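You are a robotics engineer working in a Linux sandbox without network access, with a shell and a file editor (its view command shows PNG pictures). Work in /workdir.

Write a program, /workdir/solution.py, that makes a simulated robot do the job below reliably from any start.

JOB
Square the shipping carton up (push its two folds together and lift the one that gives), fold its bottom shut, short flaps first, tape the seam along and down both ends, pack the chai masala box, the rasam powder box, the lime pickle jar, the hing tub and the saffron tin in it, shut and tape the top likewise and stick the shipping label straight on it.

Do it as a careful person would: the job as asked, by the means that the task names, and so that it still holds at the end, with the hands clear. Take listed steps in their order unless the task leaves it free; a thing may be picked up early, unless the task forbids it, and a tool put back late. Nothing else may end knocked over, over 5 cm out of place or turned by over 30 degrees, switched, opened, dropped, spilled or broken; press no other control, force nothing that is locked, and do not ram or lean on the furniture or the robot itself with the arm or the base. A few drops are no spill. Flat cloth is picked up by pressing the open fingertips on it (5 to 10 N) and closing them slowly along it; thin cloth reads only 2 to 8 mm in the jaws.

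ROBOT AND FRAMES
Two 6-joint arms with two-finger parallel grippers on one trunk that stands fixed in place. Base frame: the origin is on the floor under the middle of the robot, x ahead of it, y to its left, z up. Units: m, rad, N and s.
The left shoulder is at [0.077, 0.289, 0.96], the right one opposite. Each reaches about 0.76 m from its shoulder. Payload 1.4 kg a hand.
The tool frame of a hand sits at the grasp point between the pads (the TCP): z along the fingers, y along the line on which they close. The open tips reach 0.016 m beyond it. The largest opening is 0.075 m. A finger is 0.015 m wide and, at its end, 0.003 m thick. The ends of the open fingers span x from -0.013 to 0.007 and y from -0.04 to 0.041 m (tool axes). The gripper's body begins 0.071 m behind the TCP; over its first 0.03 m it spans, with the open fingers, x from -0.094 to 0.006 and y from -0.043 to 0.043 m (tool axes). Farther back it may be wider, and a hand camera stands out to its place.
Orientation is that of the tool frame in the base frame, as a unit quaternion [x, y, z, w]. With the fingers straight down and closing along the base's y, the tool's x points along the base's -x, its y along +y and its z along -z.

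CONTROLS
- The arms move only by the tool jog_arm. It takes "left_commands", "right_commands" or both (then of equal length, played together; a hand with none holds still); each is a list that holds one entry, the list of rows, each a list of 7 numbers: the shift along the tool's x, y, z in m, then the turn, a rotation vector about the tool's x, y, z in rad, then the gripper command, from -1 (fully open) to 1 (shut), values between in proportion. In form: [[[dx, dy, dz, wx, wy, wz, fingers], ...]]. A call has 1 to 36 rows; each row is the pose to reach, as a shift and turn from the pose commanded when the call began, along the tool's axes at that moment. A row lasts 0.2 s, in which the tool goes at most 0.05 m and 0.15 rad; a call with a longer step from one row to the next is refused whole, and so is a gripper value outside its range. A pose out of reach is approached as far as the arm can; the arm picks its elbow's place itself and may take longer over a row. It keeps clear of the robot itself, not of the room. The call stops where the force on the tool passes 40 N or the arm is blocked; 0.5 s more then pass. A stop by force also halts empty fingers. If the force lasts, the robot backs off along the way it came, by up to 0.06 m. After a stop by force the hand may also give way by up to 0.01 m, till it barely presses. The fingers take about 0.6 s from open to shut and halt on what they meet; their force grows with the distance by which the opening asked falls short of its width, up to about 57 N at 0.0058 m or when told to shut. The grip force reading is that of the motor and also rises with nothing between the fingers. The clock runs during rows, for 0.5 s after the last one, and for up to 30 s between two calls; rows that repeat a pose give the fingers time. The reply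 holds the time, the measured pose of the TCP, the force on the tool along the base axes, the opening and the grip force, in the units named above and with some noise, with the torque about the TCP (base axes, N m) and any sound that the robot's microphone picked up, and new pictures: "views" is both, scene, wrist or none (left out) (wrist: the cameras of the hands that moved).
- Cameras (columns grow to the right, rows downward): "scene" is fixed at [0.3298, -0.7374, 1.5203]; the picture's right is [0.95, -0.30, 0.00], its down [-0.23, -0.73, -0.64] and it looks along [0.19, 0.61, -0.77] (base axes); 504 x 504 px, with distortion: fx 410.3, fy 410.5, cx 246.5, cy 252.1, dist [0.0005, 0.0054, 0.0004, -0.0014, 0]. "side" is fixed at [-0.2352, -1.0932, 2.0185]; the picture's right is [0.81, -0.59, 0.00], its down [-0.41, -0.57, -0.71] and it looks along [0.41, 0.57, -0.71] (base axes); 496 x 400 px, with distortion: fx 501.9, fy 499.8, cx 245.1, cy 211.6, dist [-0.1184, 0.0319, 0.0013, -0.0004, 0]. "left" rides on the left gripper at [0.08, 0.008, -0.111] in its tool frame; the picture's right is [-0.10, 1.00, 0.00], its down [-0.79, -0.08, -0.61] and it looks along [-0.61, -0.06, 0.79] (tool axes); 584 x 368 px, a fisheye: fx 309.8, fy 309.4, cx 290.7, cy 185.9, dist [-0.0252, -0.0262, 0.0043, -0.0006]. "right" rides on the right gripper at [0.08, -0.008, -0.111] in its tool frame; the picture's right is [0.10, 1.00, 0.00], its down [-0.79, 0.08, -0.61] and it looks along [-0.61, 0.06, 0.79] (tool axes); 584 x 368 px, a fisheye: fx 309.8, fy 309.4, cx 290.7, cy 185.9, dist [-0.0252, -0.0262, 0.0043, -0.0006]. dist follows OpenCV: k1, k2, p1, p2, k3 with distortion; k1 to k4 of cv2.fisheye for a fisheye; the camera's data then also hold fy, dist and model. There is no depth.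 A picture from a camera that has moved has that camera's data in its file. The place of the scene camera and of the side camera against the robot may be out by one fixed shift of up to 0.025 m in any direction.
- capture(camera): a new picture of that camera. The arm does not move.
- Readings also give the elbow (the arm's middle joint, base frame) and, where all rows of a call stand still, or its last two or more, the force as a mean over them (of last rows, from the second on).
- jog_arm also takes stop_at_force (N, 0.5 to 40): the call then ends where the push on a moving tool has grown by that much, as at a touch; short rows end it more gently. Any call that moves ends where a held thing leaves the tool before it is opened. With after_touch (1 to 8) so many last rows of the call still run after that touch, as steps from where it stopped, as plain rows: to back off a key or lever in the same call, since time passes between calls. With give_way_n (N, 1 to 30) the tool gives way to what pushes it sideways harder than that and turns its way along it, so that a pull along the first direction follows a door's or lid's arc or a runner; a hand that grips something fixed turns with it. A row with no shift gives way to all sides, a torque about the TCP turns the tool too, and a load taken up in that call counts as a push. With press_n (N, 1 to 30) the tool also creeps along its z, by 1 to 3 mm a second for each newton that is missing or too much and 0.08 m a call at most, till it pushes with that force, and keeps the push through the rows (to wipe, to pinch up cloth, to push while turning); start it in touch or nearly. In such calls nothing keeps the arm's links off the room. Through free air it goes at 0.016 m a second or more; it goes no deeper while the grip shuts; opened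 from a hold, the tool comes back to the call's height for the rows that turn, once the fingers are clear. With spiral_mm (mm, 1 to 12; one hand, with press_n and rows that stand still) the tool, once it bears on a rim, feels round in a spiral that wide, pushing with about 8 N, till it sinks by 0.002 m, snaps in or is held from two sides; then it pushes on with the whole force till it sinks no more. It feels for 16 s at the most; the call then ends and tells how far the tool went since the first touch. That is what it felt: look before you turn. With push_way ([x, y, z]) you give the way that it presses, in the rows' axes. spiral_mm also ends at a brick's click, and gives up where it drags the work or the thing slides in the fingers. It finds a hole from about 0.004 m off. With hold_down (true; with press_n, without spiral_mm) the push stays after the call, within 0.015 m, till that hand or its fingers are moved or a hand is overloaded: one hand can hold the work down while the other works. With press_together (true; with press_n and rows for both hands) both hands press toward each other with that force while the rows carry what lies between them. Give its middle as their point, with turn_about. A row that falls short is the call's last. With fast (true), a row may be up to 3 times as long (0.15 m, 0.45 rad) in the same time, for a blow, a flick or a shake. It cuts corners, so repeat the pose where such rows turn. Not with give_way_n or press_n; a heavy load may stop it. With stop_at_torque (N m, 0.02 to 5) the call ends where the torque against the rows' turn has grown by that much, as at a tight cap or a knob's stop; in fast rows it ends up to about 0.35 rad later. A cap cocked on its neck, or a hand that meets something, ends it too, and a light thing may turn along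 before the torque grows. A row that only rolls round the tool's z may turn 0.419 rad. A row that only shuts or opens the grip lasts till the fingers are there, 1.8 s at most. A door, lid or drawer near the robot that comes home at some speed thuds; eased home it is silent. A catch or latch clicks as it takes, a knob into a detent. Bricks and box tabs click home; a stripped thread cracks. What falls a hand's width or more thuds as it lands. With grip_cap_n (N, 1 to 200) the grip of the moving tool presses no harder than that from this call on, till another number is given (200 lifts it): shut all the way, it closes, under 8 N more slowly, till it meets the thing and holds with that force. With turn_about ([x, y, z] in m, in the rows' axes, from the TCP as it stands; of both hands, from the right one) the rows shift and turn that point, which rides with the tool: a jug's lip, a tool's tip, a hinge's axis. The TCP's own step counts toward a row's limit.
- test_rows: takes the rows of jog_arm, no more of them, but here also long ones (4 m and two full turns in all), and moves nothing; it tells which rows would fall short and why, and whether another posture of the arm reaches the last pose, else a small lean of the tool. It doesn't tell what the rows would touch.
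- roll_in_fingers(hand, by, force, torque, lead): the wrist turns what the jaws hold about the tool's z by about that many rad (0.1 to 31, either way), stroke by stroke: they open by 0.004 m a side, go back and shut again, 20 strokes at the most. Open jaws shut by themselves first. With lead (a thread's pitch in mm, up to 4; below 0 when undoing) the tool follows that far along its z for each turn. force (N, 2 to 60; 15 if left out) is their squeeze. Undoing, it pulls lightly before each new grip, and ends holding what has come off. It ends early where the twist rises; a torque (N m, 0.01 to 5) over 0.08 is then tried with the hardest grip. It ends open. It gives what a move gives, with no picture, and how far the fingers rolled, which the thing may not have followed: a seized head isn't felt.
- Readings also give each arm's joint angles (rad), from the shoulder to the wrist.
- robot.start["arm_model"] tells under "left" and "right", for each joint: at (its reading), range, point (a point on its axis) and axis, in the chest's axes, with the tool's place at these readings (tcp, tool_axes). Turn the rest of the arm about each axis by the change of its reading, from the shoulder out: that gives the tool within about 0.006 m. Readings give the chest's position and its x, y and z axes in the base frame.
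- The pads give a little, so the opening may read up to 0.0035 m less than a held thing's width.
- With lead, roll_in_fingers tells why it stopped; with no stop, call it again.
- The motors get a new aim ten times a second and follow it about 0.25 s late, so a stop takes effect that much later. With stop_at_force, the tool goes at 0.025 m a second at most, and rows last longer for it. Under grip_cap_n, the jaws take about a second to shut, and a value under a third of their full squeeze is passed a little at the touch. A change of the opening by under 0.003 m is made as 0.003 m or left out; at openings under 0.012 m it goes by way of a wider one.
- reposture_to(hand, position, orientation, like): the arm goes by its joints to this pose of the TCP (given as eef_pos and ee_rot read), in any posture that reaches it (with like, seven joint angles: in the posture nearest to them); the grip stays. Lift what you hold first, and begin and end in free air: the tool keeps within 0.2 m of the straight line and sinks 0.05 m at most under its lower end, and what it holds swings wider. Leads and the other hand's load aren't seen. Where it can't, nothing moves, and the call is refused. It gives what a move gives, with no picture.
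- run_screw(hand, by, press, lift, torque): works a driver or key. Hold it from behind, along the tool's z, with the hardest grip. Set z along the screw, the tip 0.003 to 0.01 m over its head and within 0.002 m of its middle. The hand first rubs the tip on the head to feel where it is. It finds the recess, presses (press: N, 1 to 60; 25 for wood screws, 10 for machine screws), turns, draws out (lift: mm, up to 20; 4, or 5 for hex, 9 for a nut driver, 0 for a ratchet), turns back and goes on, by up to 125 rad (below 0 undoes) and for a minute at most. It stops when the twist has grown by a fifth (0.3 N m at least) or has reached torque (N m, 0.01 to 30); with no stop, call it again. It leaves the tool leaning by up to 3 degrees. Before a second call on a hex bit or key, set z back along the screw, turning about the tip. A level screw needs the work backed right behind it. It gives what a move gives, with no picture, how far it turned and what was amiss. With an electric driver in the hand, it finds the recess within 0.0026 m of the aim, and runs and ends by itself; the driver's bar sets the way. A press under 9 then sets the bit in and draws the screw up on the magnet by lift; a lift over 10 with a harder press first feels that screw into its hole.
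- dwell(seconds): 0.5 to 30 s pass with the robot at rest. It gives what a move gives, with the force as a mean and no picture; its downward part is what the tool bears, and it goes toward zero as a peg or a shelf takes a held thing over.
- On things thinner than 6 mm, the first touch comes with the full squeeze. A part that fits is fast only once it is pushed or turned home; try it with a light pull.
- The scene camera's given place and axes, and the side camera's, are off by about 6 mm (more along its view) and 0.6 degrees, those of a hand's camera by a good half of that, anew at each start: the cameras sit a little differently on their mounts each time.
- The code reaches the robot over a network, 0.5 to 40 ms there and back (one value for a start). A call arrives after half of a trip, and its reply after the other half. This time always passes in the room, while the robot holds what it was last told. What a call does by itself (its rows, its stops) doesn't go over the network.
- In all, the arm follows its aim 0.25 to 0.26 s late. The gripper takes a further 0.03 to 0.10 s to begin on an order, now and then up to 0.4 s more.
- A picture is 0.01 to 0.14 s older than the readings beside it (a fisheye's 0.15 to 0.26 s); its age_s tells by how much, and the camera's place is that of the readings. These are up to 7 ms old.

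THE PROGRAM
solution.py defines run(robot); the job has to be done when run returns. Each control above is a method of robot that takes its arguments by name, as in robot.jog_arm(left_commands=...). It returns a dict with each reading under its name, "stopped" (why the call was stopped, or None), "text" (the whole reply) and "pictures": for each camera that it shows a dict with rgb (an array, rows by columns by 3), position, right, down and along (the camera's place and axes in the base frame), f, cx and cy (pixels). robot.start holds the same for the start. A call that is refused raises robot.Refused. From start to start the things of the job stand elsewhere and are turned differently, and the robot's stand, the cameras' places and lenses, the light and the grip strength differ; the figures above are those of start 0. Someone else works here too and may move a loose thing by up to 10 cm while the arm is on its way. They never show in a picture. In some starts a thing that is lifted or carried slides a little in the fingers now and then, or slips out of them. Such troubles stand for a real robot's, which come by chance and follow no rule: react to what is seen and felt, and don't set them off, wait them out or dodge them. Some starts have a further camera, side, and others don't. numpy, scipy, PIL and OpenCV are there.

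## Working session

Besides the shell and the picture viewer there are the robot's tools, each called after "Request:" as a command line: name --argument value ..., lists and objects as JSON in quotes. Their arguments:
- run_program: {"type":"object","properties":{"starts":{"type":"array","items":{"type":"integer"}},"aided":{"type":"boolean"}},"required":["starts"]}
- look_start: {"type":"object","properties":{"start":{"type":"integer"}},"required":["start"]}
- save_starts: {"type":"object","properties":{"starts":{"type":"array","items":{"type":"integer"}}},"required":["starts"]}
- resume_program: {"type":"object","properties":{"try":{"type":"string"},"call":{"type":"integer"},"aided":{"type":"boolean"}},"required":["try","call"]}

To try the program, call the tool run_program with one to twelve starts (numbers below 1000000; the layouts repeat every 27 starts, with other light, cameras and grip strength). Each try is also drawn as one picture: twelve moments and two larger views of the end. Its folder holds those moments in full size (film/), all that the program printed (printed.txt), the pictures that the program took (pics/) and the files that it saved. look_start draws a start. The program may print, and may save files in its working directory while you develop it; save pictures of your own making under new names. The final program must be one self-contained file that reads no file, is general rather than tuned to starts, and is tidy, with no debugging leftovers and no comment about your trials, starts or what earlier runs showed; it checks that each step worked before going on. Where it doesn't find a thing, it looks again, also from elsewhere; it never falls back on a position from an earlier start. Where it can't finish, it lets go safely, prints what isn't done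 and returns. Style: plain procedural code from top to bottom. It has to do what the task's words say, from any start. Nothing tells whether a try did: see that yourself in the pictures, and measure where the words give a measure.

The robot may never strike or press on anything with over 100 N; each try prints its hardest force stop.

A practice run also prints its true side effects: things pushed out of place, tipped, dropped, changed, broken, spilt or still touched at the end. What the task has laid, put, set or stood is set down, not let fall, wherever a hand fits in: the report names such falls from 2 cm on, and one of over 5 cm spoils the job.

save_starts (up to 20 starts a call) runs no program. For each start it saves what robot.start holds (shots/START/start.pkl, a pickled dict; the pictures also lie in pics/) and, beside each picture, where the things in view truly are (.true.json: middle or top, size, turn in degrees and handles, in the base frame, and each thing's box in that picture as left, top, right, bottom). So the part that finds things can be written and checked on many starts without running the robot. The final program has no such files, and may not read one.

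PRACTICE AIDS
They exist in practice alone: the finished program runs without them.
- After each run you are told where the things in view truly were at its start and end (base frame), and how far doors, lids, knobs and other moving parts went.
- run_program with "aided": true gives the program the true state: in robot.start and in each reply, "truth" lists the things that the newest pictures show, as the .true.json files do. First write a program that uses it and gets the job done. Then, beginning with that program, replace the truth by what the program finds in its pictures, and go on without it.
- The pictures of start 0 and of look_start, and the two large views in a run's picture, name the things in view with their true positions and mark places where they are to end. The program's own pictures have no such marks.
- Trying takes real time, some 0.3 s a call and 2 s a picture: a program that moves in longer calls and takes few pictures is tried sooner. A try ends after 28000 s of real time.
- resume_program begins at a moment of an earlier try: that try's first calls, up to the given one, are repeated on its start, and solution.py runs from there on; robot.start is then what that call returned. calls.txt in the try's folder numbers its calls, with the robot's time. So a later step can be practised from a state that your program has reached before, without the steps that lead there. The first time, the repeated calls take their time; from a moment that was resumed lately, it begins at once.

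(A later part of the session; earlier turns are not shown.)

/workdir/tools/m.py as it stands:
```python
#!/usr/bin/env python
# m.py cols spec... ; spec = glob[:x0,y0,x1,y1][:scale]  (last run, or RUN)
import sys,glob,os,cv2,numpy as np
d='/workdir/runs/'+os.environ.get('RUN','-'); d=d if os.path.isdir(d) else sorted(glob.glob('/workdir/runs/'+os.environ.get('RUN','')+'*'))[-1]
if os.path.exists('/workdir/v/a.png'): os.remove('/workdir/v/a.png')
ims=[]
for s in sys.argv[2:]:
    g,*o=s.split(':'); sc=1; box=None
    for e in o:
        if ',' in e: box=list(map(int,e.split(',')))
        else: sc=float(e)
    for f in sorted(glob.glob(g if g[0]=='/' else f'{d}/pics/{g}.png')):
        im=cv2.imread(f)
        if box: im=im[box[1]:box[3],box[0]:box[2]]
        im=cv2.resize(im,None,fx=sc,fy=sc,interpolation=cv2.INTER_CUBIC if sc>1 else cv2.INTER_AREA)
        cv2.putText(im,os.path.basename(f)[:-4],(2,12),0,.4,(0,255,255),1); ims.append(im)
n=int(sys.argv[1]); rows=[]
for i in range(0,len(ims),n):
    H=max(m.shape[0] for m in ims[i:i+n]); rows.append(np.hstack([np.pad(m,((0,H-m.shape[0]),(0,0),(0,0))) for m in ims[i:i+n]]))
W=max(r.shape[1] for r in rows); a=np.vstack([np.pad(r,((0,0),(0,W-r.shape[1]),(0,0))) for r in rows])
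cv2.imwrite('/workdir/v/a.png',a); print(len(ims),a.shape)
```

Request:
resume_program --try "131_start151" --call 40 --aided true

```text
start 151: the program ran to its end; ended at 137 s after 33 calls; force stops 0; side effects: none; picture: runs/132_start151/film.png
truly, at the start (base frame, m): shipping carton middle [0.395, -0.131, 0.742], turned -94.0 degrees; chai masala box middle [0.545, 0.207, 0.777], turned -155.0 degrees; shipping carton inside top [0.351, -0.128, 0.828], turned -94.0 degrees; rasam powder box middle [0.287, 0.25, 0.777], turned 90.0 degrees; lime pickle jar middle [0.268, 0.074, 0.775], turned 79.0 degrees; hing tub middle [0.357, 0.19, 0.771], turned -21.0 degrees; saffron tin middle [0.411, 0.117, 0.758], turned -74.0 degrees; shipping label middle [0.553, 0.09, 0.815], turned -90.0 degrees; shipping carton left bottom flap middle [0.308, -0.09, 0.749], turned to 0.0 degrees (shut 90.0, open 0.0); shipping carton front bottom flap middle [0.302, -0.125, 0.742], turned to 0.0 degrees (shut 90.0, open 0.0); shipping carton left wall middle [0.398, -0.096, 0.749], turned to 2.0 degrees (shut 90.0, open 0.0); shipping carton back bottom flap middle [0.291, -0.294, 0.752], turned to 0.0 degrees (shut 90.0, open 0.0); shipping carton back wall middle [0.385, -0.3, 0.752], turned to 178.0 degrees (shut 90.0, open 0.0); shipping carton right bottom flap middle [0.293, -0.33, 0.745], turned to -0.0 degrees (shut 90.0, open 0.0); shipping carton left top flap middle [0.487, -0.101, 0.749], turned to 0.0 degrees (shut 90.0, open 0.0); shipping carton front top flap middle [0.489, -0.137, 0.742], turned to 0.0 degrees (shut 90.0, open 0.0)
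truly, at the end (base frame, m): shipping carton middle [0.471, -0.219, 0.742], turned -92.0 degrees; chai masala box middle [0.545, 0.207, 0.777], turned -155.0 degrees; shipping carton inside top [0.426, -0.217, 0.828], turned -92.0 degrees; rasam powder box middle [0.287, 0.25, 0.777], turned 90.0 degrees; lime pickle jar middle [0.268, 0.074, 0.775], turned 79.0 degrees; hing tub middle [0.357, 0.19, 0.771], turned -21.0 degrees; saffron tin middle [0.411, 0.117, 0.758], turned -74.0 degrees; shipping label middle [0.553, 0.09, 0.815], turned -90.0 degrees; shipping carton back bottom flap middle [0.376, -0.256, 0.911], turned to 0.0 degrees (shut 90.0, open 0.0); shipping carton right bottom flap middle [0.376, -0.357, 0.826], turned to -0.0 degrees (shut 90.0, open 0.0); shipping carton back wall middle [0.469, -0.259, 0.911], turned to 103.9 degrees (shut 90.0, open 0.0); shipping carton right wall middle [0.465, -0.361, 0.826], turned to 76.1 degrees (shut 90.0, open 0.0); shipping carton left bottom flap middle [0.385, -0.114, 0.827], turned to -0.0 degrees (shut 90.0, open 0.0); shipping carton front bottom flap middle [0.377, -0.215, 0.742], turned to 0.1 degrees (shut 90.0, open 0.0); shipping carton back top flap middle [0.563, -0.263, 0.911], turned to 0.0 degrees (shut 90.0, open 0.0); shipping carton left wall middle [0.475, -0.117, 0.827], turned to 76.1 degrees (shut 90.0, open 0.0)
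truly, parts that move: shipping carton left bottom flap turns from 90 (shut) to 0 (open) degrees: 0 at the start, 0 to 0 on the way, -0 at the end; shipping carton front bottom flap turns from 90 (shut) to 0 (open) degrees: 0 at the start, 0 to 0.1 on the way, 0.1 at the end; shipping carton left wall turns from 90 (shut) to 0 (open) degrees: 2 at the start, 2 to 135 on the way, 76.1 at the end; shipping carton back bottom flap turns from 90 (shut) to 0 (open) degrees: 0 at the start, 0 to 0 on the way, 0 at the end; shipping carton back wall turns from 90 (shut) to 0 (open) degrees: 178 at the start, 45 to 178 on the way, 103.9 at the end; shipping carton right bottom flap turns from 90 (shut) to 0 (open) degrees: -0 at the start, -0 to -0 on the way, -0 at the end; shipping carton left top flap turns from 90 (shut) to 0 (open) degrees: 0 at the start, 0 to 0 on the way, -0 at the end; shipping carton front top flap turns from 90 (shut) to 0 (open) degrees: 0 at the start, 0 to 0.1 on the way, 0.1 at the end
```

```bash
cd /workdir; cut -c1-170 runs/132_start151/log.txt | head -30; python3 tools/build.py "last=1,src='120_start47',first=1,watch=(1,)"; sed -n '/== 1 squar/,/== 2 st/p' runs/120_start47/log.txt | cut -c1-150
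```

```text
[40 76s] == 1 squaring the carton up
[41 81s]      ~  [0.395, -0.131, 0.742] yaw -94 tilt 0
[44 81s]    flat [ 0.386 -0.213] -3 0.98/0.98 err [-4. -0.] 1
[44 81s]    drag [ 0.386 -0.213 -0.054] 0.025 0 {'left': [array([12., 10.]), array([12., 20.])], 'right': [array([12., 10.]), array([-10.,  40.])]}
[45 85s]      ~ leftW=2 [0.395, -0.131, 0.742] yaw -94 tilt 0
[48 89s]      ~ leftW=2 [0.395, -0.13, 0.742] yaw -93 tilt 0
[49 92s]      ~ leftW=2 [0.474, -0.215, 0.742] yaw -91 tilt 0
[49 92s]    short of [ 2. -2.  0.] [ 3. -2. -0.]
[54 98s]    flat [ 0.47  -0.298] 0 0.97/1.00 err [-1. -1.] 1
[60 109s]      ~ leftW=2 [0.473, -0.209, 0.742] yaw -91 tilt 0
[61 113s]      ~ leftW=16 [0.47, -0.209, 0.742] yaw -93 tilt 0
[61 113s]    crack 29 0.397 -0 0.042
[62 116s]      ~ leftW=59 [0.471, -0.211, 0.742] yaw -92 tilt 0
[62 116s]    60 0.358
[63 119s]      ~ leftW=93 [0.47, -0.211, 0.745] yaw -92 tilt 1
[63 119s]    94 [-4.  0.  2.] [-1.  3.  9.]
[64 121s]      ~ leftW=99 [0.471, -0.211, 0.744] yaw -92 tilt 1
[64 121s]    99 [-1.  4.  2.] [-5.  1.  5.]
[65 122s]      ~ leftW=101 [0.471, -0.211, 0.743] yaw -92 tilt 0
[66 125s]      ~ leftW=102 [0.47, -0.211, 0.742] yaw -92 tilt 0
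[67 128s]      ~ leftW=135 [0.473, -0.2, 0.742] yaw -93 tilt 0
[67 128s]    138 [ 2. -1.  5.]
[68 131s]      ~  [0.471, -0.219, 0.742] yaw -92 tilt 0
[69 132s]      ~ leftW=76 [0.471, -0.219, 0.742] yaw -92 tilt 0
[73 137s]    lying [ 0.468 -0.237] [ -2. -13.] 0.99/0.98 err [-1. -0.] | leftW=76 [0.471, -0.219, 0.742] yaw -92 tilt 0
[73 137s] == ckpt 2 call 73 02:51:22 cpu 2
[82 126s] == 1 squaring the carton up
[87 130s]    flat [ 0.466 -0.235] 10 0.97/1.00 err [-1. -1.] 1
[87 130s]    drag [ 0.466 -0.235  0.173] 0.025 -0.05 {'left': [array([12., 10.]), array([12., 10.])], 'right': [array([ 2., 20.]), array([12., 20.])]}
[92 141s]    short of [-0. -1.  0.] [ 9. -1. -0.]
[93 142s]    short of [ 1. -2.  0.] [-1. -2. -0.]
[99 148s]    flat [ 0.472 -0.217] -3 0.98/1.00 err [-2.  0.] 0
[99 148s]    drag [ 0.472 -0.217 -0.057] 0.025 0 {'left': [array([12., 10.]), array([12., 10.])], 'right': [array([12., 20.]), array([ 2., 40.])]}
[106 161s]    short of [-4. -7. -0.] [16. -7.  0.]
[107 162s]    short of [ 1. -3. -0.] [15. -3.  0.]
[108 164s]    short of [-2. -0. -0.] [14. -1.  0.]
[115 170s]    flat [ 0.472 -0.2  ] -4 0.98/1.00 err [-1.  0.] 0
[115 170s]    drag [ 0.472 -0.2   -0.072] 0.025 0 {'left': [array([12., 20.]), array([12., 10.])], 'right': [array([12., 10.]), array([ 2., 40.])]}
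[122 184s]    short of [ -0. -12.  -0.] [ 24. -12.   0.]
[123 186s]    short of [ 0. -6. -0.] [22. -6.  0.]
[124 187s]    short of [-3. -4. -0.] [22. -4.  0.]
[131 194s]    flat [ 0.473 -0.18 ] -6 0.98/1.00 err [-1.  2.] 0
[131 194s]    drag [ 0.473 -0.18  -0.113] 0.025 0 {'left': [array([12., 40.]), array([12., 10.])], 'right': [array([12., 10.]), array([ 2., 40.])]}
[131 194s]    in the way ['hing tub']
[137 200s]    found hing tub [0.3014 0.1049 0.     0.0001] 0.99 0.79
[137 200s]      err hing tub [ 2. -2.]  tilt 0
[142 207s]    gripped hing tub 0.039 0.04
[149 217s]    put hing tub 0.039 [-1. -0.  3.] 0
[151 219s]      err hing tub [3. 1.]  tilt 0
[156 230s]    short of [-16. -34.  -0.] [ 23. -35.   0.]
[157 232s]    short of [ -4. -28.  -0.] [ 20. -28.   0.]
[158 233s]    >> stopped in row 2 (left hand): the arm was blocked (hand on something outside); the commanded pose is now the measured one [-0.8, 1.3,
[158 233s]    short of [ -2. -32.  -0.] [ 21. -32.   0.]
[167 244s]    flat [ 0.46 -0.22] -3 0.98/1.00 err [-2. -0.] 0
[174 259s]    crack 29 0.4 -0.002 0.042
[175 263s]    60 0.356
[176 265s]    94 [-5.  1.  2.] [-0.  1.  2.]
[177 267s]    99 [-4.  4.  2.] [-3. -3.  5.]
[180 274s]    138 [7. 0. 3.]
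[187 283s]    lying [ 0.46  -0.159] [ -2. -12.] 0.99/0.97 err [-0.  1.] | leftW=77 [0.464, -0.138, 0.742] yaw -91 tilt 0
[187 283s] == ckpt 2 call 187 21:17:11 cpu 16
[187 283s] == 2 standing it up
```

Request:
resume_program --try "120_start47" --call 82 --aided true

```text
start 47: the program ran to its end; ended at 251 s after 83 calls; force stops 0; side effects: none; picture: runs/133_start47/film.png
truly, at the start (base frame, m): chai masala box middle [0.292, 0.207, 0.777], turned -78.0 degrees; shipping carton inside top [0.412, -0.156, 0.828], turned -81.0 degrees; rasam powder box middle [0.422, 0.067, 0.777], turned 136.0 degrees; lime pickle jar middle [0.458, 0.16, 0.775], turned 108.0 degrees; hing tub middle [0.304, 0.11, 0.771], turned -107.0 degrees; saffron tin middle [0.661, 0.017, 0.758], turned 164.0 degrees; shipping label middle [0.572, 0.15, 0.815], turned -79.0 degrees; shipping carton left bottom flap middle [0.362, -0.128, 0.749], turned to 0.0 degrees (shut 90.0, open 0.0); shipping carton front bottom flap middle [0.364, -0.163, 0.742], turned to 0.0 degrees (shut 90.0, open 0.0); shipping carton left wall middle [0.451, -0.114, 0.749], turned to 2.0 degrees (shut 90.0, open 0.0); shipping carton back bottom flap middle [0.391, -0.331, 0.752], turned to 0.0 degrees (shut 90.0, open 0.0); shipping carton left top flap middle [0.54, -0.1, 0.749], turned to 0.0 degrees (shut 90.0, open 0.0); shipping carton front top flap middle [0.549, -0.134, 0.742], turned to 0.0 degrees (shut 90.0, open 0.0); shipping carton back wall middle [0.483, -0.316, 0.752], turned to 178.0 degrees (shut 90.0, open 0.0); shipping carton right bottom flap middle [0.4, -0.365, 0.745], turned to -0.0 degrees (shut 90.0, open 0.0); shipping carton right wall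 middle [0.489, -0.351, 0.745], turned to 2.0 degrees (shut 90.0, open 0.0)
truly, at the end (base frame, m): shipping carton middle [0.465, -0.15, 0.742], turned -90.0 degrees; chai masala box middle [0.292, 0.207, 0.777], turned -78.0 degrees; shipping carton inside top [0.421, -0.15, 0.828], turned -90.0 degrees; rasam powder box middle [0.445, 0.286, 0.777], turned 177.0 degrees; lime pickle jar middle [0.458, 0.16, 0.775], turned 108.0 degrees; hing tub middle [0.349, 0.303, 0.771], turned -63.0 degrees; saffron tin middle [0.582, 0.294, 0.758], turned 150.0 degrees; shipping label middle [0.572, 0.15, 0.815], turned -79.0 degrees; shipping carton back bottom flap middle [0.371, -0.186, 0.911], turned to 0.0 degrees (shut 90.0, open 0.0); shipping carton right bottom flap middle [0.375, -0.29, 0.826], turned to -0.0 degrees (shut 90.0, open 0.0); shipping carton left bottom flap middle [0.376, -0.046, 0.827], turned to -0.0 degrees (shut 90.0, open 0.0); shipping carton back wall middle [0.465, -0.187, 0.911], turned to 102.5 degrees (shut 90.0, open 0.0); shipping carton right wall middle [0.465, -0.29, 0.826], turned to 77.5 degrees (shut 90.0, open 0.0); shipping carton left wall middle [0.466, -0.046, 0.827], turned to 77.5 degrees (shut 90.0, open 0.0); shipping carton front bottom flap middle [0.372, -0.15, 0.742], turned to 0.1 degrees (shut 90.0, open 0.0); shipping carton back top flap middle [0.559, -0.187, 0.911], turned to 0.0 degrees (shut 90.0, open 0.0)
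truly, parts that move: shipping carton left bottom flap turns from 90 (shut) to 0 (open) degrees: 0 at the start, 0 to 0 on the way, -0 at the end; shipping carton front bottom flap turns from 90 (shut) to 0 (open) degrees: 0 at the start, 0 to 0.1 on the way, 0.1 at the end; shipping carton left wall turns from 90 (shut) to 0 (open) degrees: 2 at the start, 2 to 103.8 on the way, 77.5 at the end; shipping carton back bottom flap turns from 90 (shut) to 0 (open) degrees: 0 at the start, 0 to 0 on the way, 0 at the end; shipping carton left top flap turns from 90 (shut) to 0 (open) degrees: 0 at the start, 0 to 0 on the way, -0 at the end; shipping carton front top flap turns from 90 (shut) to 0 (open) degrees: 0 at the start, 0 to 0 on the way, 0 at the end; shipping carton back wall turns from 90 (shut) to 0 (open) degrees: 178 at the start, 45 to 178 on the way, 102.5 at the end; shipping carton right bottom flap turns from 90 (shut) to 0 (open) degrees: -0 at the start, -0 to -0 on the way, -0 at the end
```

```bash
cd /workdir; ls; ls runs | tail -15; cat runs/133_start47/log.txt | head -80
```

```text
__pycache__
bak
cmd
data
dev
exp
exp1.py
joints.log
old
pics
runs
shots
solution.py
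src
start0
tools
v
128_start159
129_start141
129_start148
129_start155
129_start161
130_start108009
130_start27022
130_start54021
130_start81025
131_start151
131_start159
131_start27022
131_start54021
132_start151
133_start47
[82 126s] == 1 squaring the carton up
[83 130s]      ~ leftW=2
[87 130s]    flat [ 0.465 -0.234] 10 0.98/1.00 err [-1.  0.] 1
[87 130s]    drag [ 0.465 -0.234  0.174] 0.024 0 {'left': [array([12., 10.]), array([12., 10.])], 'right': [array([-10.,  40.]), array([ 2., 40.])]}
[88 135s]      ~ leftW=2 [0.457, -0.148, 0.742] yaw -81 tilt 0
[91 139s]      ~ leftW=2 [0.455, -0.135, 0.743] yaw -81 tilt 1
[92 141s]      ~ leftW=2 [0.458, -0.124, 0.742] yaw -83 tilt 0
[92 141s]    short of [-1.  1.  0.] [ 6.  1. -0.]
[93 142s]      ~ leftW=2 [0.459, -0.124, 0.742] yaw -83 tilt 0
[93 142s]    short of [ 5. -2.  0.] [ 0. -2. -0.]
[94 144s]      ~ leftW=2 [0.459, -0.121, 0.742] yaw -84 tilt 0
[99 147s]    flat [ 0.464 -0.207] 7 0.98/1.00 err [-1.  2.] 1
[99 147s]    drag [ 0.464 -0.207  0.127] 0.025 0 {'left': [array([12., 10.]), array([12., 10.])], 'right': [array([12., 20.]), array([ 2., 40.])]}
[104 157s]      ~ leftW=2 [0.457, -0.111, 0.742] yaw -84 tilt 0
[105 160s]      ~ leftW=2 [0.461, -0.105, 0.742] yaw -86 tilt 0
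[105 160s]    short of [-0. -3.  0.] [ 7. -3. -0.]
[106 161s]    short of [-0. -0.  0.] [ 7. -0. -0.]
[107 162s]    short of [ 1. -0.  0.] [ 6. -0. -0.]
[108 164s]      ~ leftW=2 [0.462, -0.1, 0.742] yaw -86 tilt 0
[113 167s]    flat [ 0.463 -0.185] 4 0.98/1.00 err [-1.  2.] 0
[113 167s]    drag [ 0.463 -0.185  0.073] 0.025 0 {'left': [array([12., 20.]), array([12., 10.])], 'right': [array([12., 10.]), array([ 2., 40.])]}
[119 179s]      ~ leftW=2 [0.461, -0.096, 0.742] yaw -86 tilt 0
[120 182s]      ~ leftW=2 [0.474, -0.143, 0.743] yaw -92 tilt 0
[120 182s]    short of [-2. -9.  0.] [ 4. -9. -0.]
[121 183s]      ~ leftW=2 [0.473, -0.155, 0.742] yaw -90 tilt 0
[121 183s]    short of [3. 3. 0.] [-3.  3. -0.]
[122 185s]      ~ leftW=2 [0.473, -0.154, 0.742] yaw -91 tilt 0
[123 189s]      ~  [0.473, -0.154, 0.742] yaw -91 tilt 0
[127 189s]    flat [ 0.468 -0.241] 0 0.98/1.00 err [-1.  1.] 1
[127 189s]    in the way ['hing tub']
[128 192s]      ~ leftW=2 [0.473, -0.154, 0.742] yaw -91 tilt 0
[132 193s]    found hing tub [ 0.3013  0.1043  0.     -0.0009] 0.99 0.79
[132 193s]      err hing tub [ 1. -3.]  tilt 0
[137 200s]    gripped hing tub 0.039 0.04
[138 204s]      ~  [0.473, -0.154, 0.742] yaw -91 tilt 0
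[144 210s]    put hing tub 0.039 [1. 1. 1.] 0
[146 212s]      err hing tub [-1.  1.]  tilt 0
[147 217s]      ~ leftW=2 [0.473, -0.154, 0.742] yaw -91 tilt 0
[151 222s]      ~ leftW=2 [0.473, -0.14, 0.742] yaw -90 tilt 0
[152 226s]      ~ leftW=16 [0.471, -0.14, 0.742] yaw -91 tilt 0
[152 226s]    crack 29 0.398 -0.002 0.041
[153 230s]      ~ leftW=58 [0.471, -0.142, 0.742] yaw -91 tilt 0
[153 230s]    60 0.36
[154 232s]      ~ leftW=93 [0.47, -0.142, 0.745] yaw -90 tilt 1
[154 232s]    94 [-2.  2.  2.] [-0.  0.  1.]
[155 235s]      ~ leftW=98 [0.47, -0.142, 0.744] yaw -91 tilt 1
[155 235s]    99 [-1.  4.  2.] [-6. -3.  5.]
[156 236s]      ~ leftW=104 [0.47, -0.143, 0.749] yaw -91 tilt 4
[157 239s]      ~  [0.468, -0.148, 0.742] yaw -90 tilt 0
[158 242s]      ~  [0.475, -0.128, 0.742] yaw -90 tilt 0
[158 242s]    138 [5. 2. 3.]
[159 245s]      ~  [0.465, -0.15, 0.742] yaw -90 tilt 0
[161 251s]      ~ leftW=78 [0.465, -0.15, 0.742] yaw -90 tilt 0
[165 251s]    lying [ 0.462 -0.169] [  0. -11.] 0.99/0.97 err [-1.  2.] | leftW=78 [0.465, -0.15, 0.742] yaw -90 tilt 0
[165 251s] == ckpt 2 call 165 02:57:14 cpu 5
```

```bash
cd /workdir; diff -r src bak/src_127
```

```text
diff -r src/erect.py bak/src_127/erect.py
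10,12c10
<     """Shut fingertips just over the table with their flat side against the left or right edge of the flat carton at x.
< 
<     Fingers that lean along the edge are held higher, so that their corner does not catch; the right edge is thicker."""
---
>     """Shut fingertips on the table with their flat side against the left or right edge of the flat carton at x."""
14c12
<     up += math.sin(deg(along)) * (-0.011 if along < 0 else 0.005 if h == 'left' else 0.01)
---
>     up += math.sin(deg(along)) * (0.005 if along > 0 else -0.011)
diff -r src/pack.py bak/src_127/pack.py
90,94c90,91
<     """Pinches the label's free end and draws it off the feeder; returns the way it is held.
< 
<     Where the close look does not show it at its place, a look from above decides."""
<     confirmed = False
<     for _ in range(5):
---
>     """Pinches the label's free end and draws it off the feeder; returns the way it is held."""
>     for _ in range(4):
108c105
<         if confirmed or (seen is not None and np.linalg.norm((seen - x)[:2]) < 0.02):
---
>         if seen is not None and np.linalg.norm((seen - x)[:2]) < 0.02:
120c117
<         confirmed = np.linalg.norm((find('label') - x)[:2]) < 0.008
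---
>         find('label')
```

```bash
cd /workdir; sed -n 80,150p src/pack.py; sed -n 1,30p src/erect.py; python3 tools/build.py final; awk 'length>120' solution.py | wc -l; grep -nE '\blog\(|TRUTH|truth|open\(|pickle' solution.py | head; wc -l solution.py; python3 -c "import solution"
```

```text
    for name in GOODS:
        del G.blocks[name]


def laying_pose(way, u, z, tilt=72, grip=1.0):
    """The left hand's pose with the label's free end over the far long flap; way is (turn against the label, tilt, roll) of its pinch."""
    return tip(spot((G.box.c, G.box.psi), 0.042, u, z), lean(math.degrees(G.box.psi) - 88.8 + way[0] + way[2] / 100, tilt, way[2]), grip)


def take_label():
    """Pinches the label's free end and draws it off the feeder; returns the way it is held.

    Where the close look does not show it at its place, a look from above decides."""
    confirmed = False
    for _ in range(5):
        x = G.at['label']

        def at(way, back, up, grip=1.0):
            return tip(placed(x, V(-0.037 - 0.012 * abs(math.sin(deg(way[0]))) - back, 0, 0.075 + up)), lean(math.degrees(x[2]) + way[0], *way[1:]), grip)

        def ease(way):
            poses = [at(way, 0, 0), at(way, 0.05, 0), at(way, 0.09, 0.09), laying_pose(way, 0.02, 0.085, 76), laying_pose(way, 0.14, 0.04)]
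            clear = min(0.012, merit('left', poses, ('feeder', 'label'), (), 0.036))
            return clear - 1.2e-4 * abs(way[0]) - 4e-4 * abs(way[1] - 78)
        way = max(itertools.product((0, -15, -30, -45), (78, 70, 62), (90, -90)), key=ease)
        travel({'left': at(way, 0.05, 0.004)}, grip=0.0)
        settle('left')
        seen = find_label([snap(n) for n in ('left', *G.watchers)], (x[0] - 0.02, x[0] + 0.02, x[1] - 0.02, x[1] + 0.02))
        if confirmed or (seen is not None and np.linalg.norm((seen - x)[:2]) < 0.02):
            go({'left': [at(way, 0, 0, 0.0)]}, step=0.008)
            settle('left')
            fingers('left', 0.5)
            fingers('left', 1.0)
            log('   pinch label', way, G.r['left_width'], G.r['left_grasp_force'])  # dev
            if pinched('left'):
                go({'left': [at(way, 0.02, 0.012)]}, step=0.005)
                go({'left': [at(way, 0.06, 0.04), at(way, 0.09, 0.09)]}, step=0.01)
                del G.blocks['label']
                return way
            go({'left': [at(way, 0, 0, 0.0), at(way, 0.05, 0.004, 0.0)]}, step=0.012)
        confirmed = np.linalg.norm((find('label') - x)[:2]) < 0.008
    raise Trouble('the label could not be taken')


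def check_label():
    """Looks whether the label lies straight on the carton."""
    box = see_box(*HANDS)

    def shape(x):
        label = cuboid(-0.038, 0.038, -0.057, 0.057, 0, 0) @ rot(Z, box[1] + x[2]).T
        return {'white / card tape': [spot(box, x[0], x[1], 0.003) + label]}
    x, pure, full = match(G.cams, shape, (0.042, 0, 0), (0.01, 0.01, 0.08))
    log('   label seen', (x[:2] * 1000).round(), round(math.degrees(x[2]), 1), pure, full)  # dev
    G.spy.label()  # dev
    if pure < 0.7 or full < 0.35 or abs(x[2]) > deg(12):
        raise Trouble('the label does not lie straight on the carton')


def stick_label():
    """Lays the label lengthwise on the far long flap and dabs it down."""
    see_box(*HANDS)
    find('label')
    way = take_label()
    box = see_box('right')

    def at(*a, **kw):
        return laying_pose(way, *a, **kw)

    def dab(u, z, down=0.0, v=0.042):
        return (*tip(spot(box, v, u, z), rot(Z, box[1]) @ lean(-10, 25, -80)), 1.0, -Z * down)
    G.held['left'] = np.array([(0, 0.05 * np.sign(way[2]), 0.09, 0.04)])
from handling import *

# ---- Squaring the carton up ----

# How far the fingertips reach past an edge on which the hand's body rests.
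REST = 0.084


def edge_pose(h, x, half, off, inward, along, gap=0.0, up=0.0, squeeze=0.0):
    """Shut fingertips just over the table with their flat side against the left or right edge of the flat carton at x.

    Fingers that lean along the edge are held higher, so that their corner does not catch; the right edge is thicker."""
    A, s = rot(Z, x[2]), SIDE[h]
    up += math.sin(deg(along)) * (-0.011 if along < 0 else 0.005 if h == 'left' else 0.01)
    R = A @ rot(Y, -deg(along)) @ lean(-90 * s, inward, -90 * s)
    return (*tip(placed(x, V(off, s * (half + 0.003 + gap), up)), R), 1.0, -s * squeeze * A @ Y)


def drag_plan(x, goal):
    """A way to slide the flat carton toward a goal between two fingertips: by its folds, or by its ends while it lies crosswise.

    Returns the poses as a function of the share of the way, and where the carton then lies."""
    quarter = math.copysign(math.pi / 2, x[2]) if abs(x[2]) > deg(55) else 0.0
    half, start, end = 0.134 if quarter else 0.205, V(x[0], x[1], x[2] - quarter), V(*goal, -quarter / 2)
    leans = [V(inward, along) for inward in (12, 2, 22, -10) for along in (10, 20, 0, 30, -10, 40, -20, -30)]

    def ease(h, k, off, angles):
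        return merit(h, [edge_pose(h, start + (end - start) * k, half, off, *angles, gap) for gap in (0, 0.02)], ('table', 'carton'), GOODS, 0.0)
    best = (-1, None, None)
    for off in (0, -0.05, 0.05, -0.1, 0.1):
0
662:    c = np.log(im[px[:, 1], px[:, 0]] + 4)
663:    d = np.stack([c[:, 0] - c[:, 1], c[:, 2] - c[:, 1]], 1)[(c[:, 1] > math.log(80)) & (c[:, 1] < math.log(195))]
679:        lg = np.log(im + 4)
940:         'lime pickle jar': (0.052, 0.052, 0.07, True, 'lime cream'),
1276:def stands_open():
1438:        if x is None and name in GOODS and stands_open():
1534:    if not stands_open():
2042:def bend_open(x, along):
2072:            bend_open(x, along)
2581:SLOTS = [(0.029, FAR_END, SMALL), (-0.031, FAR_END, SMALL), (-0.002, MIDDLE, ('lime pickle jar',)),
2850 solution.py
```

```bash
cd /workdir; cp -r src bak/src_134; cp solution.py bak/final_134.py
```

```text
(no output)
```

Request:
run_program --starts '[182,184,178,162]'

```text
start 182: the program ran to its end; ended at 1080 s after 661 calls; force stops 0; side effects: none; picture: runs/134_start182/film.png
truly, at the start (base frame, m): shipping carton middle [0.457, -0.148, 0.742], turned -81.0 degrees; chai masala box middle [0.292, 0.207, 0.777], turned -78.0 degrees; shipping carton inside top [0.412, -0.156, 0.828], turned -81.0 degrees; rasam powder box middle [0.422, 0.067, 0.777], turned 136.0 degrees; lime pickle jar middle [0.458, 0.16, 0.775], turned 108.0 degrees; hing tub middle [0.304, 0.11, 0.771], turned -107.0 degrees; saffron tin middle [0.661, 0.017, 0.758], turned 164.0 degrees; shipping label middle [0.572, 0.15, 0.815], turned -79.0 degrees; shipping carton left bottom flap middle [0.362, -0.128, 0.749], turned to 0.0 degrees (shut 90.0, open 0.0); shipping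 carton front bottom flap middle [0.364, -0.163, 0.742], turned to 0.0 degrees (shut 90.0, open 0.0); shipping carton left wall middle [0.451, -0.114, 0.749], turned to 2.0 degrees (shut 90.0, open 0.0); shipping carton back bottom flap middle [0.391, -0.331, 0.752], turned to 0.0 degrees (shut 90.0, open 0.0); shipping carton right bottom flap middle [0.4, -0.365, 0.745], turned to -0.0 degrees (shut 90.0, open 0.0); shipping carton back wall middle [0.483, -0.316, 0.752], turned to 178.0 degrees (shut 90.0, open 0.0); label feeder middle [0.597, 0.155, 0.777], turned -79.0 degrees; shipping carton left top flap middle [0.54, -0.1, 0.749], turned to 0.0 degrees (shut 90.0, open 0.0)
truly, at the end (base frame, m): shipping carton middle [0.492, -0.066, 0.792], turned -50.0 degrees; shipping label middle [0.46, -0.097, 0.845], turned -139.0 degrees; shipping carton left top flap middle [0.377, -0.062, 0.839], turned to 89.9 degrees (shut 90.0, open 0.0); shipping carton left wall middle [0.348, -0.03, 0.792], turned to 88.9 degrees (shut 90.0, open 0.0); shipping carton back top flap middle [0.394, -0.152, 0.843], turned to 89.9 degrees (shut 90.0, open 0.0); shipping carton back wall middle [0.361, -0.18, 0.792], turned to 91.1 degrees (shut 90.0, open 0.0); shipping carton front top flap middle [0.459, -0.093, 0.843], turned to 90.2 degrees (shut 90.0, open 0.0); shipping carton right top flap middle [0.477, -0.183, 0.839], turned to 89.9 degrees (shut 90.0, open 0.0); shipping carton back bottom flap middle [0.394, -0.152, 0.742], turned to 90.0 degrees (shut 90.0, open 0.0); shipping carton right wall middle [0.505, -0.216, 0.792], turned to 88.9 degrees (shut 90.0, open 0.0); label feeder middle [0.597, 0.155, 0.777], turned -80.0 degrees; red tape gun middle [0.472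, -0.572, 0.769], turned 12.0 degrees
truly, parts that move: shipping carton left bottom flap turns from 90 (shut) to 0 (open) degrees: 0 at the start, 0 to 94.4 on the way, 89.7 at the end; shipping carton front bottom flap turns from 90 (shut) to 0 (open) degrees: 0 at the start, -1.5 to 90.1 on the way, 90 at the end; shipping carton left wall turns from 90 (shut) to 0 (open) degrees: 2 at the start, 2 to 103.9 on the way, 88.9 at the end; shipping carton back bottom flap turns from 90 (shut) to 0 (open) degrees: 0 at the start, -24.3 to 90.3 on the way, 90 at the end; shipping carton right bottom flap turns from 90 (shut) to 0 (open) degrees: -0 at the start, -0.3 to 98.4 on the way, 89.7 at the end; shipping carton back wall turns from 90 (shut) to 0 (open) degrees: 178 at the start, 45 to 178 on the way, 91.1 at the end; shipping carton left top flap turns from 90 (shut) to 0 (open) degrees: 0 at the start, -0.1 to 93.1 on the way, 89.9 at the end; shipping carton front top flap turns from 90 (shut) to 0 (open) degrees: 0 at the start, -0.7 to 90.3 on the way, 90.2 at the end
The carton is packed, taped and labelled.

start 184: the program ran to its end; ended at 1073 s after 638 calls; force stops 0; side effects: none; picture: runs/134_start184/film.png
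truly, at the start (base frame, m): chai masala box middle [0.407, 0.255, 0.777], turned -69.0 degrees; shipping carton inside top [0.509, -0.139, 0.828], turned -114.0 degrees; rasam powder box middle [0.394, 0.112, 0.777], turned -106.0 degrees; lime pickle jar middle [0.47, 0.076, 0.775], turned 149.0 degrees; hing tub middle [0.511, 0.164, 0.771], turned 150.0 degrees; saffron tin middle [0.588, 0.261, 0.758], turned -157.0 degrees; shipping label middle [0.671, 0.101, 0.815], turned -112.0 degrees; shipping carton back bottom flap middle [0.394, -0.274, 0.752], turned to 0.0 degrees (shut 90.0, open 0.0); shipping carton front bottom flap middle [0.464, -0.119, 0.742], turned to 0.0 degrees (shut 90.0, open 0.0); shipping carton right bottom flap middle [0.383, -0.308, 0.745], turned to -0.0 degrees (shut 90.0, open 0.0); shipping carton left bottom flap middle [0.482, -0.089, 0.749], turned to 0.0 degrees (shut 90.0, open 0.0); shipping carton back wall middle [0.48, -0.312, 0.752], turned to 178.0 degrees (shut 90.0, open 0.0); shipping carton right wall middle [0.465, -0.345, 0.745], turned to 2.0 degrees (shut 90.0, open 0.0); shipping carton left wall middle [0.564, -0.125, 0.749], turned to 2.0 degrees (shut 90.0, open 0.0); shipping carton back top flap middle [0.566, -0.351, 0.752], turned to 0.0 degrees (shut 90.0, open 0.0); shipping carton right top flap middle [0.548, -0.381, 0.745], turned to -0.0 degrees (shut 90.0, open 0.0)
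truly, at the end (base frame, m): shipping carton middle [0.482, -0.076, 0.792], turned -48.0 degrees; shipping label middle [0.442, -0.101, 0.845], turned -137.0 degrees; shipping carton left top flap middle [0.365, -0.075, 0.839], turned to 89.8 degrees (shut 90.0, open 0.0); shipping carton back top flap middle [0.384, -0.163, 0.843], turned to 89.9 degrees (shut 90.0, open 0.0); shipping carton back wall middle [0.352, -0.191, 0.792], turned to 89.7 degrees (shut 90.0, open 0.0); shipping carton left wall middle [0.336, -0.043, 0.792], turned to 90.3 degrees (shut 90.0, open 0.0); shipping carton right top flap middle [0.47, -0.192, 0.839], turned to 89.8 degrees (shut 90.0, open 0.0); shipping carton front top flap middle [0.45, -0.105, 0.843], turned to 90.1 degrees (shut 90.0, open 0.0); shipping carton back bottom flap middle [0.384, -0.163, 0.742], turned to 90.0 degrees (shut 90.0, open 0.0); shipping carton right wall middle [0.499, -0.225, 0.792], turned to 90.3 degrees (shut 90.0, open 0.0)
truly, parts that move: shipping carton back bottom flap turns from 90 (shut) to 0 (open) degrees: 0 at the start, -26.3 to 90.3 on the way, 90 at the end; shipping carton front bottom flap turns from 90 (shut) to 0 (open) degrees: 0 at the start, -1.5 to 90.3 on the way, 90 at the end; shipping carton right bottom flap turns from 90 (shut) to 0 (open) degrees: -0 at the start, -0 to 98.3 on the way, 89.7 at the end; shipping carton left bottom flap turns from 90 (shut) to 0 (open) degrees: 0 at the start, 0 to 95 on the way, 89.7 at the end; shipping carton back wall turns from 90 (shut) to 0 (open) degrees: 178 at the start, 45 to 178 on the way, 89.7 at the end; shipping carton right wall turns from 90 (shut) to 0 (open) degrees: 2 at the start, 2 to 135 on the way, 90.3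 at the end; shipping carton left wall turns from 90 (shut) to 0 (open) degrees: 2 at the start, 2 to 100.6 on the way, 90.3 at the end; shipping carton back top flap turns from 90 (shut) to 0 (open) degrees: 0 at the start, 0 to 90.3 on the way, 89.9 at the end
The carton is packed, taped and labelled.

start 178: the program ran to its end; ended at 1036 s after 598 calls; force stops 0; side effects: none; picture: runs/134_start178/film.png
truly, at the start (base frame, m): shipping carton middle [0.395, -0.131, 0.742], turned -94.0 degrees; chai masala box middle [0.545, 0.207, 0.777], turned -155.0 degrees; shipping carton inside top [0.351, -0.128, 0.828], turned -94.0 degrees; rasam powder box middle [0.287, 0.25, 0.777], turned 90.0 degrees; lime pickle jar middle [0.268, 0.074, 0.775], turned 79.0 degrees; hing tub middle [0.357, 0.19, 0.771], turned -21.0 degrees; saffron tin middle [0.411, 0.117, 0.758], turned -74.0 degrees; shipping label middle [0.553, 0.09, 0.815], turned -90.0 degrees; shipping carton left bottom flap middle [0.308, -0.09, 0.749], turned to 0.0 degrees (shut 90.0, open 0.0); shipping carton front bottom flap middle [0.302, -0.125, 0.742], turned to 0.0 degrees (shut 90.0, open 0.0); shipping carton left wall middle [0.398, -0.096, 0.749], turned to 2.0 degrees (shut 90.0, open 0.0); shipping carton back bottom flap middle [0.291, -0.294, 0.752], turned to 0.0 degrees (shut 90.0, open 0.0); shipping carton left top flap middle [0.487, -0.101, 0.749], turned to 0.0 degrees (shut 90.0, open 0.0); label feeder middle [0.579, 0.09, 0.777], turned -90.0 degrees; shipping carton front top flap middle [0.489, -0.137, 0.742], turned to 0.0 degrees (shut 90.0, open 0.0); shipping carton back wall middle [0.385, -0.3, 0.752], turned to 178.0 degrees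 (shut 90.0, open 0.0)
truly, at the end (base frame, m): shipping carton middle [0.491, -0.06, 0.792], turned -47.0 degrees; shipping label middle [0.458, -0.093, 0.845], turned -137.0 degrees; shipping carton left top flap middle [0.374, -0.06, 0.839], turned to 89.8 degrees (shut 90.0, open 0.0); shipping carton left wall middle [0.344, -0.029, 0.792], turned to 90.1 degrees (shut 90.0, open 0.0); shipping carton back top flap middle [0.395, -0.148, 0.843], turned to 89.9 degrees (shut 90.0, open 0.0); shipping carton back wall middle [0.363, -0.177, 0.792], turned to 89.9 degrees (shut 90.0, open 0.0); shipping carton front top flap middle [0.459, -0.089, 0.843], turned to 90.1 degrees (shut 90.0, open 0.0); shipping carton right top flap middle [0.48, -0.176, 0.839], turned to 89.8 degrees (shut 90.0, open 0.0); shipping carton right wall middle [0.509, -0.208, 0.792], turned to 90.1 degrees (shut 90.0, open 0.0); label feeder middle [0.579, 0.09, 0.777], turned -90.0 degrees; red tape gun middle [0.444, -0.574, 0.769], turned 11.0 degrees
truly, parts that move: shipping carton left bottom flap turns from 90 (shut) to 0 (open) degrees: 0 at the start, 0 to 95 on the way, 89.7 at the end; shipping carton front bottom flap turns from 90 (shut) to 0 (open) degrees: 0 at the start, -1.5 to 90.3 on the way, 90 at the end; shipping carton left wall turns from 90 (shut) to 0 (open) degrees: 2 at the start, 2 to 100.6 on the way, 90.1 at the end; shipping carton back bottom flap turns from 90 (shut) to 0 (open) degrees: 0 at the start, -25.6 to 90.3 on the way, 90 at the end; shipping carton left top flap turns from 90 (shut) to 0 (open) degrees: 0 at the start, 0 to 95.5 on the way, 89.8 at the end; shipping carton front top flap turns from 90 (shut) to 0 (open) degrees: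 0 at the start, -0.6 to 90.3 on the way, 90.1 at the end; shipping carton back wall turns from 90 (shut) to 0 (open) degrees: 178 at the start, 45 to 178 on the way, 89.9 at the end; shipping carton right bottom flap turns from 90 (shut) to 0 (open) degrees: -0 at the start, -0.5 to 98.4 on the way, 89.7 at the end
The carton is packed, taped and labelled.

start 162: the program ran to its end; ended at 1071 s after 635 calls; force stops 0; side effects: none; picture: runs/134_start162/film.png
truly, at the start (base frame, m): chai masala box middle [0.561, 0.283, 0.777], turned 122.0 degrees; shipping carton inside top [0.483, -0.155, 0.828], turned -90.0 degrees; rasam powder box middle [0.375, 0.162, 0.777], turned 132.0 degrees; lime pickle jar middle [0.527, 0.02, 0.775], turned 150.0 degrees; hing tub middle [0.449, 0.174, 0.771], turned 6.0 degrees; saffron tin middle [0.573, 0.16, 0.758], turned -131.0 degrees; shipping label middle [0.653, 0.09, 0.815], turned -90.0 degrees; shipping carton left bottom flap middle [0.438, -0.12, 0.749], turned to 0.0 degrees (shut 90.0, open 0.0); shipping carton front bottom flap middle [0.434, -0.155, 0.742], turned to 0.0 degrees (shut 90.0, open 0.0); shipping carton left wall middle [0.528, -0.12, 0.749], turned to 2.0 degrees (shut 90.0, open 0.0); shipping carton back bottom flap middle [0.434, -0.325, 0.752], turned to 0.0 degrees (shut 90.0, open 0.0); shipping carton right bottom flap middle [0.438, -0.36, 0.745], turned to -0.0 degrees (shut 90.0, open 0.0); label feeder middle [0.679, 0.09, 0.777], turned -90.0 degrees; shipping carton back wall middle [0.528, -0.325, 0.752], turned to 178.0 degrees (shut 90.0, open 0.0); shipping carton left top flap middle [0.618, -0.12, 0.749], turned to 0.0 degrees (shut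 90.0, open 0.0)
truly, at the end (base frame, m): shipping carton middle [0.497, -0.058, 0.792], turned -49.0 degrees; shipping label middle [0.465, -0.093, 0.845], turned -139.0 degrees; shipping carton left top flap middle [0.38, -0.056, 0.839], turned to 89.9 degrees (shut 90.0, open 0.0); shipping carton left wall middle [0.352, -0.024, 0.792], turned to 89.3 degrees (shut 90.0, open 0.0); shipping carton back wall middle [0.367, -0.173, 0.792], turned to 90.7 degrees (shut 90.0, open 0.0); shipping carton back top flap middle [0.399, -0.145, 0.843], turned to 90.0 degrees (shut 90.0, open 0.0); shipping carton front top flap middle [0.464, -0.086, 0.843], turned to 90.2 degrees (shut 90.0, open 0.0); shipping carton right top flap middle [0.483, -0.175, 0.839], turned to 89.9 degrees (shut 90.0, open 0.0); shipping carton back bottom flap middle [0.399, -0.145, 0.742], turned to 90.0 degrees (shut 90.0, open 0.0); shipping carton right wall middle [0.512, -0.208, 0.792], turned to 89.3 degrees (shut 90.0, open 0.0)
truly, parts that move: shipping carton left bottom flap turns from 90 (shut) to 0 (open) degrees: 0 at the start, 0 to 95.8 on the way, 89.7 at the end; shipping carton front bottom flap turns from 90 (shut) to 0 (open) degrees: 0 at the start, -1.6 to 90.3 on the way, 90 at the end; shipping carton left wall turns from 90 (shut) to 0 (open) degrees: 2 at the start, 2 to 102.6 on the way, 89.3 at the end; shipping carton back bottom flap turns from 90 (shut) to 0 (open) degrees: 0 at the start, -25.5 to 90.3 on the way, 90 at the end; shipping carton right bottom flap turns from 90 (shut) to 0 (open) degrees: -0 at the start, -0.5 to 100.6 on the way, 89.7 at the end; shipping carton back wall turns from 90 (shut) to 0 (open) degrees: 178 at the start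, 45 to 178 on the way, 90.7 at the end; shipping carton left top flap turns from 90 (shut) to 0 (open) degrees: 0 at the start, -0.1 to 94.5 on the way, 89.9 at the end; shipping carton front top flap turns from 90 (shut) to 0 (open) degrees: 0 at the start, -0.3 to 90.3 on the way, 90.2 at the end
The carton is packed, taped and labelled.
```

```bash
cd /workdir; cat /tmp/chk.py; echo ----; cat /tmp/chk3.py; python3 tools/m.py 4 '/workdir/runs/134_start*/film/11_*.png:90,150,504,504:1'; ls runs/134_start162 runs/134_start162/film
```

```text
import glob, os, json, numpy as np, cv2
runs = sorted(glob.glob('/workdir/runs/128_*')+glob.glob('/workdir/runs/129_*')+glob.glob('/workdir/runs/130_*'))
tiles=[]
for r in runs:
    f = sorted(glob.glob(r+'/pics/*_left.png'))[-1]
    im = cv2.imread(f)[:, 60:524]
    im = cv2.resize(im, None, fx=.85, fy=.85)
    cv2.putText(im, r.split('start')[1], (5,18), 0, .6, (0,255,255), 2)
    tiles.append(im)
cv2.imwrite('/workdir/v/a.png', np.vstack([np.hstack(tiles[i:i+4]) for i in range(0,12,4)]))
----
import glob, os, json, numpy as np, cv2, sys
sys.path.insert(0,'/workdir/bak')
import final_128 as S
runs = sorted(glob.glob('/workdir/runs/128_*')+glob.glob('/workdir/runs/129_*')+glob.glob('/workdir/runs/130_*'))
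tiles=[]
for r in runs:
    names = sorted(os.path.basename(f)[:-4] for f in glob.glob(r+'/pics/*.png'))
    pairs = [i for i in range(len(names)-2) if names[i].endswith('left') and names[i+1].endswith('right') and names[i+2].endswith('scene') and int(names[i+1][:3])==int(names[i][:3])+1]
    i = pairs[-3]
    row=[]
    for k,w in ((2,65),(3,50)):
        cam = S.cam_of(json.load(open(f'{r}/pics/{names[i+k]}.json')))
        u,v = S.project(cam, S.V(.44,-.12,.85)).astype(int)
        im = cv2.copyMakeBorder(cv2.imread(f'{r}/pics/{names[i+k]}.png'),100,100,100,100,0)[v+100-w:v+100+w,u+100-w:u+100+w]
        row.append(cv2.resize(im,(260,260),interpolation=cv2.INTER_CUBIC))
    im = np.clip(np.hstack(row).astype(float)*1.3,0,255).astype(np.uint8)
    cv2.putText(im, r.split('start')[1], (5,18), 0, .6, (0,255,255), 2)
    tiles.append(im)
cv2.imwrite('/workdir/v/a.png', np.vstack([np.hstack(tiles[i:i+3]) for i in range(0,12,3)]))
4 (250, 1656, 3)
runs/134_start162:
calls.txt
film
film.png
pics
printed.txt
solution.py

runs/134_start162/film:
00_0s.png
01_83s.png
02_189s.png
03_342s.png
04_467s.png
05_591s.png
06_717s.png
07_775s.png
08_863s.png
09_956s.png
10_995s.png
11_1071s.png
```

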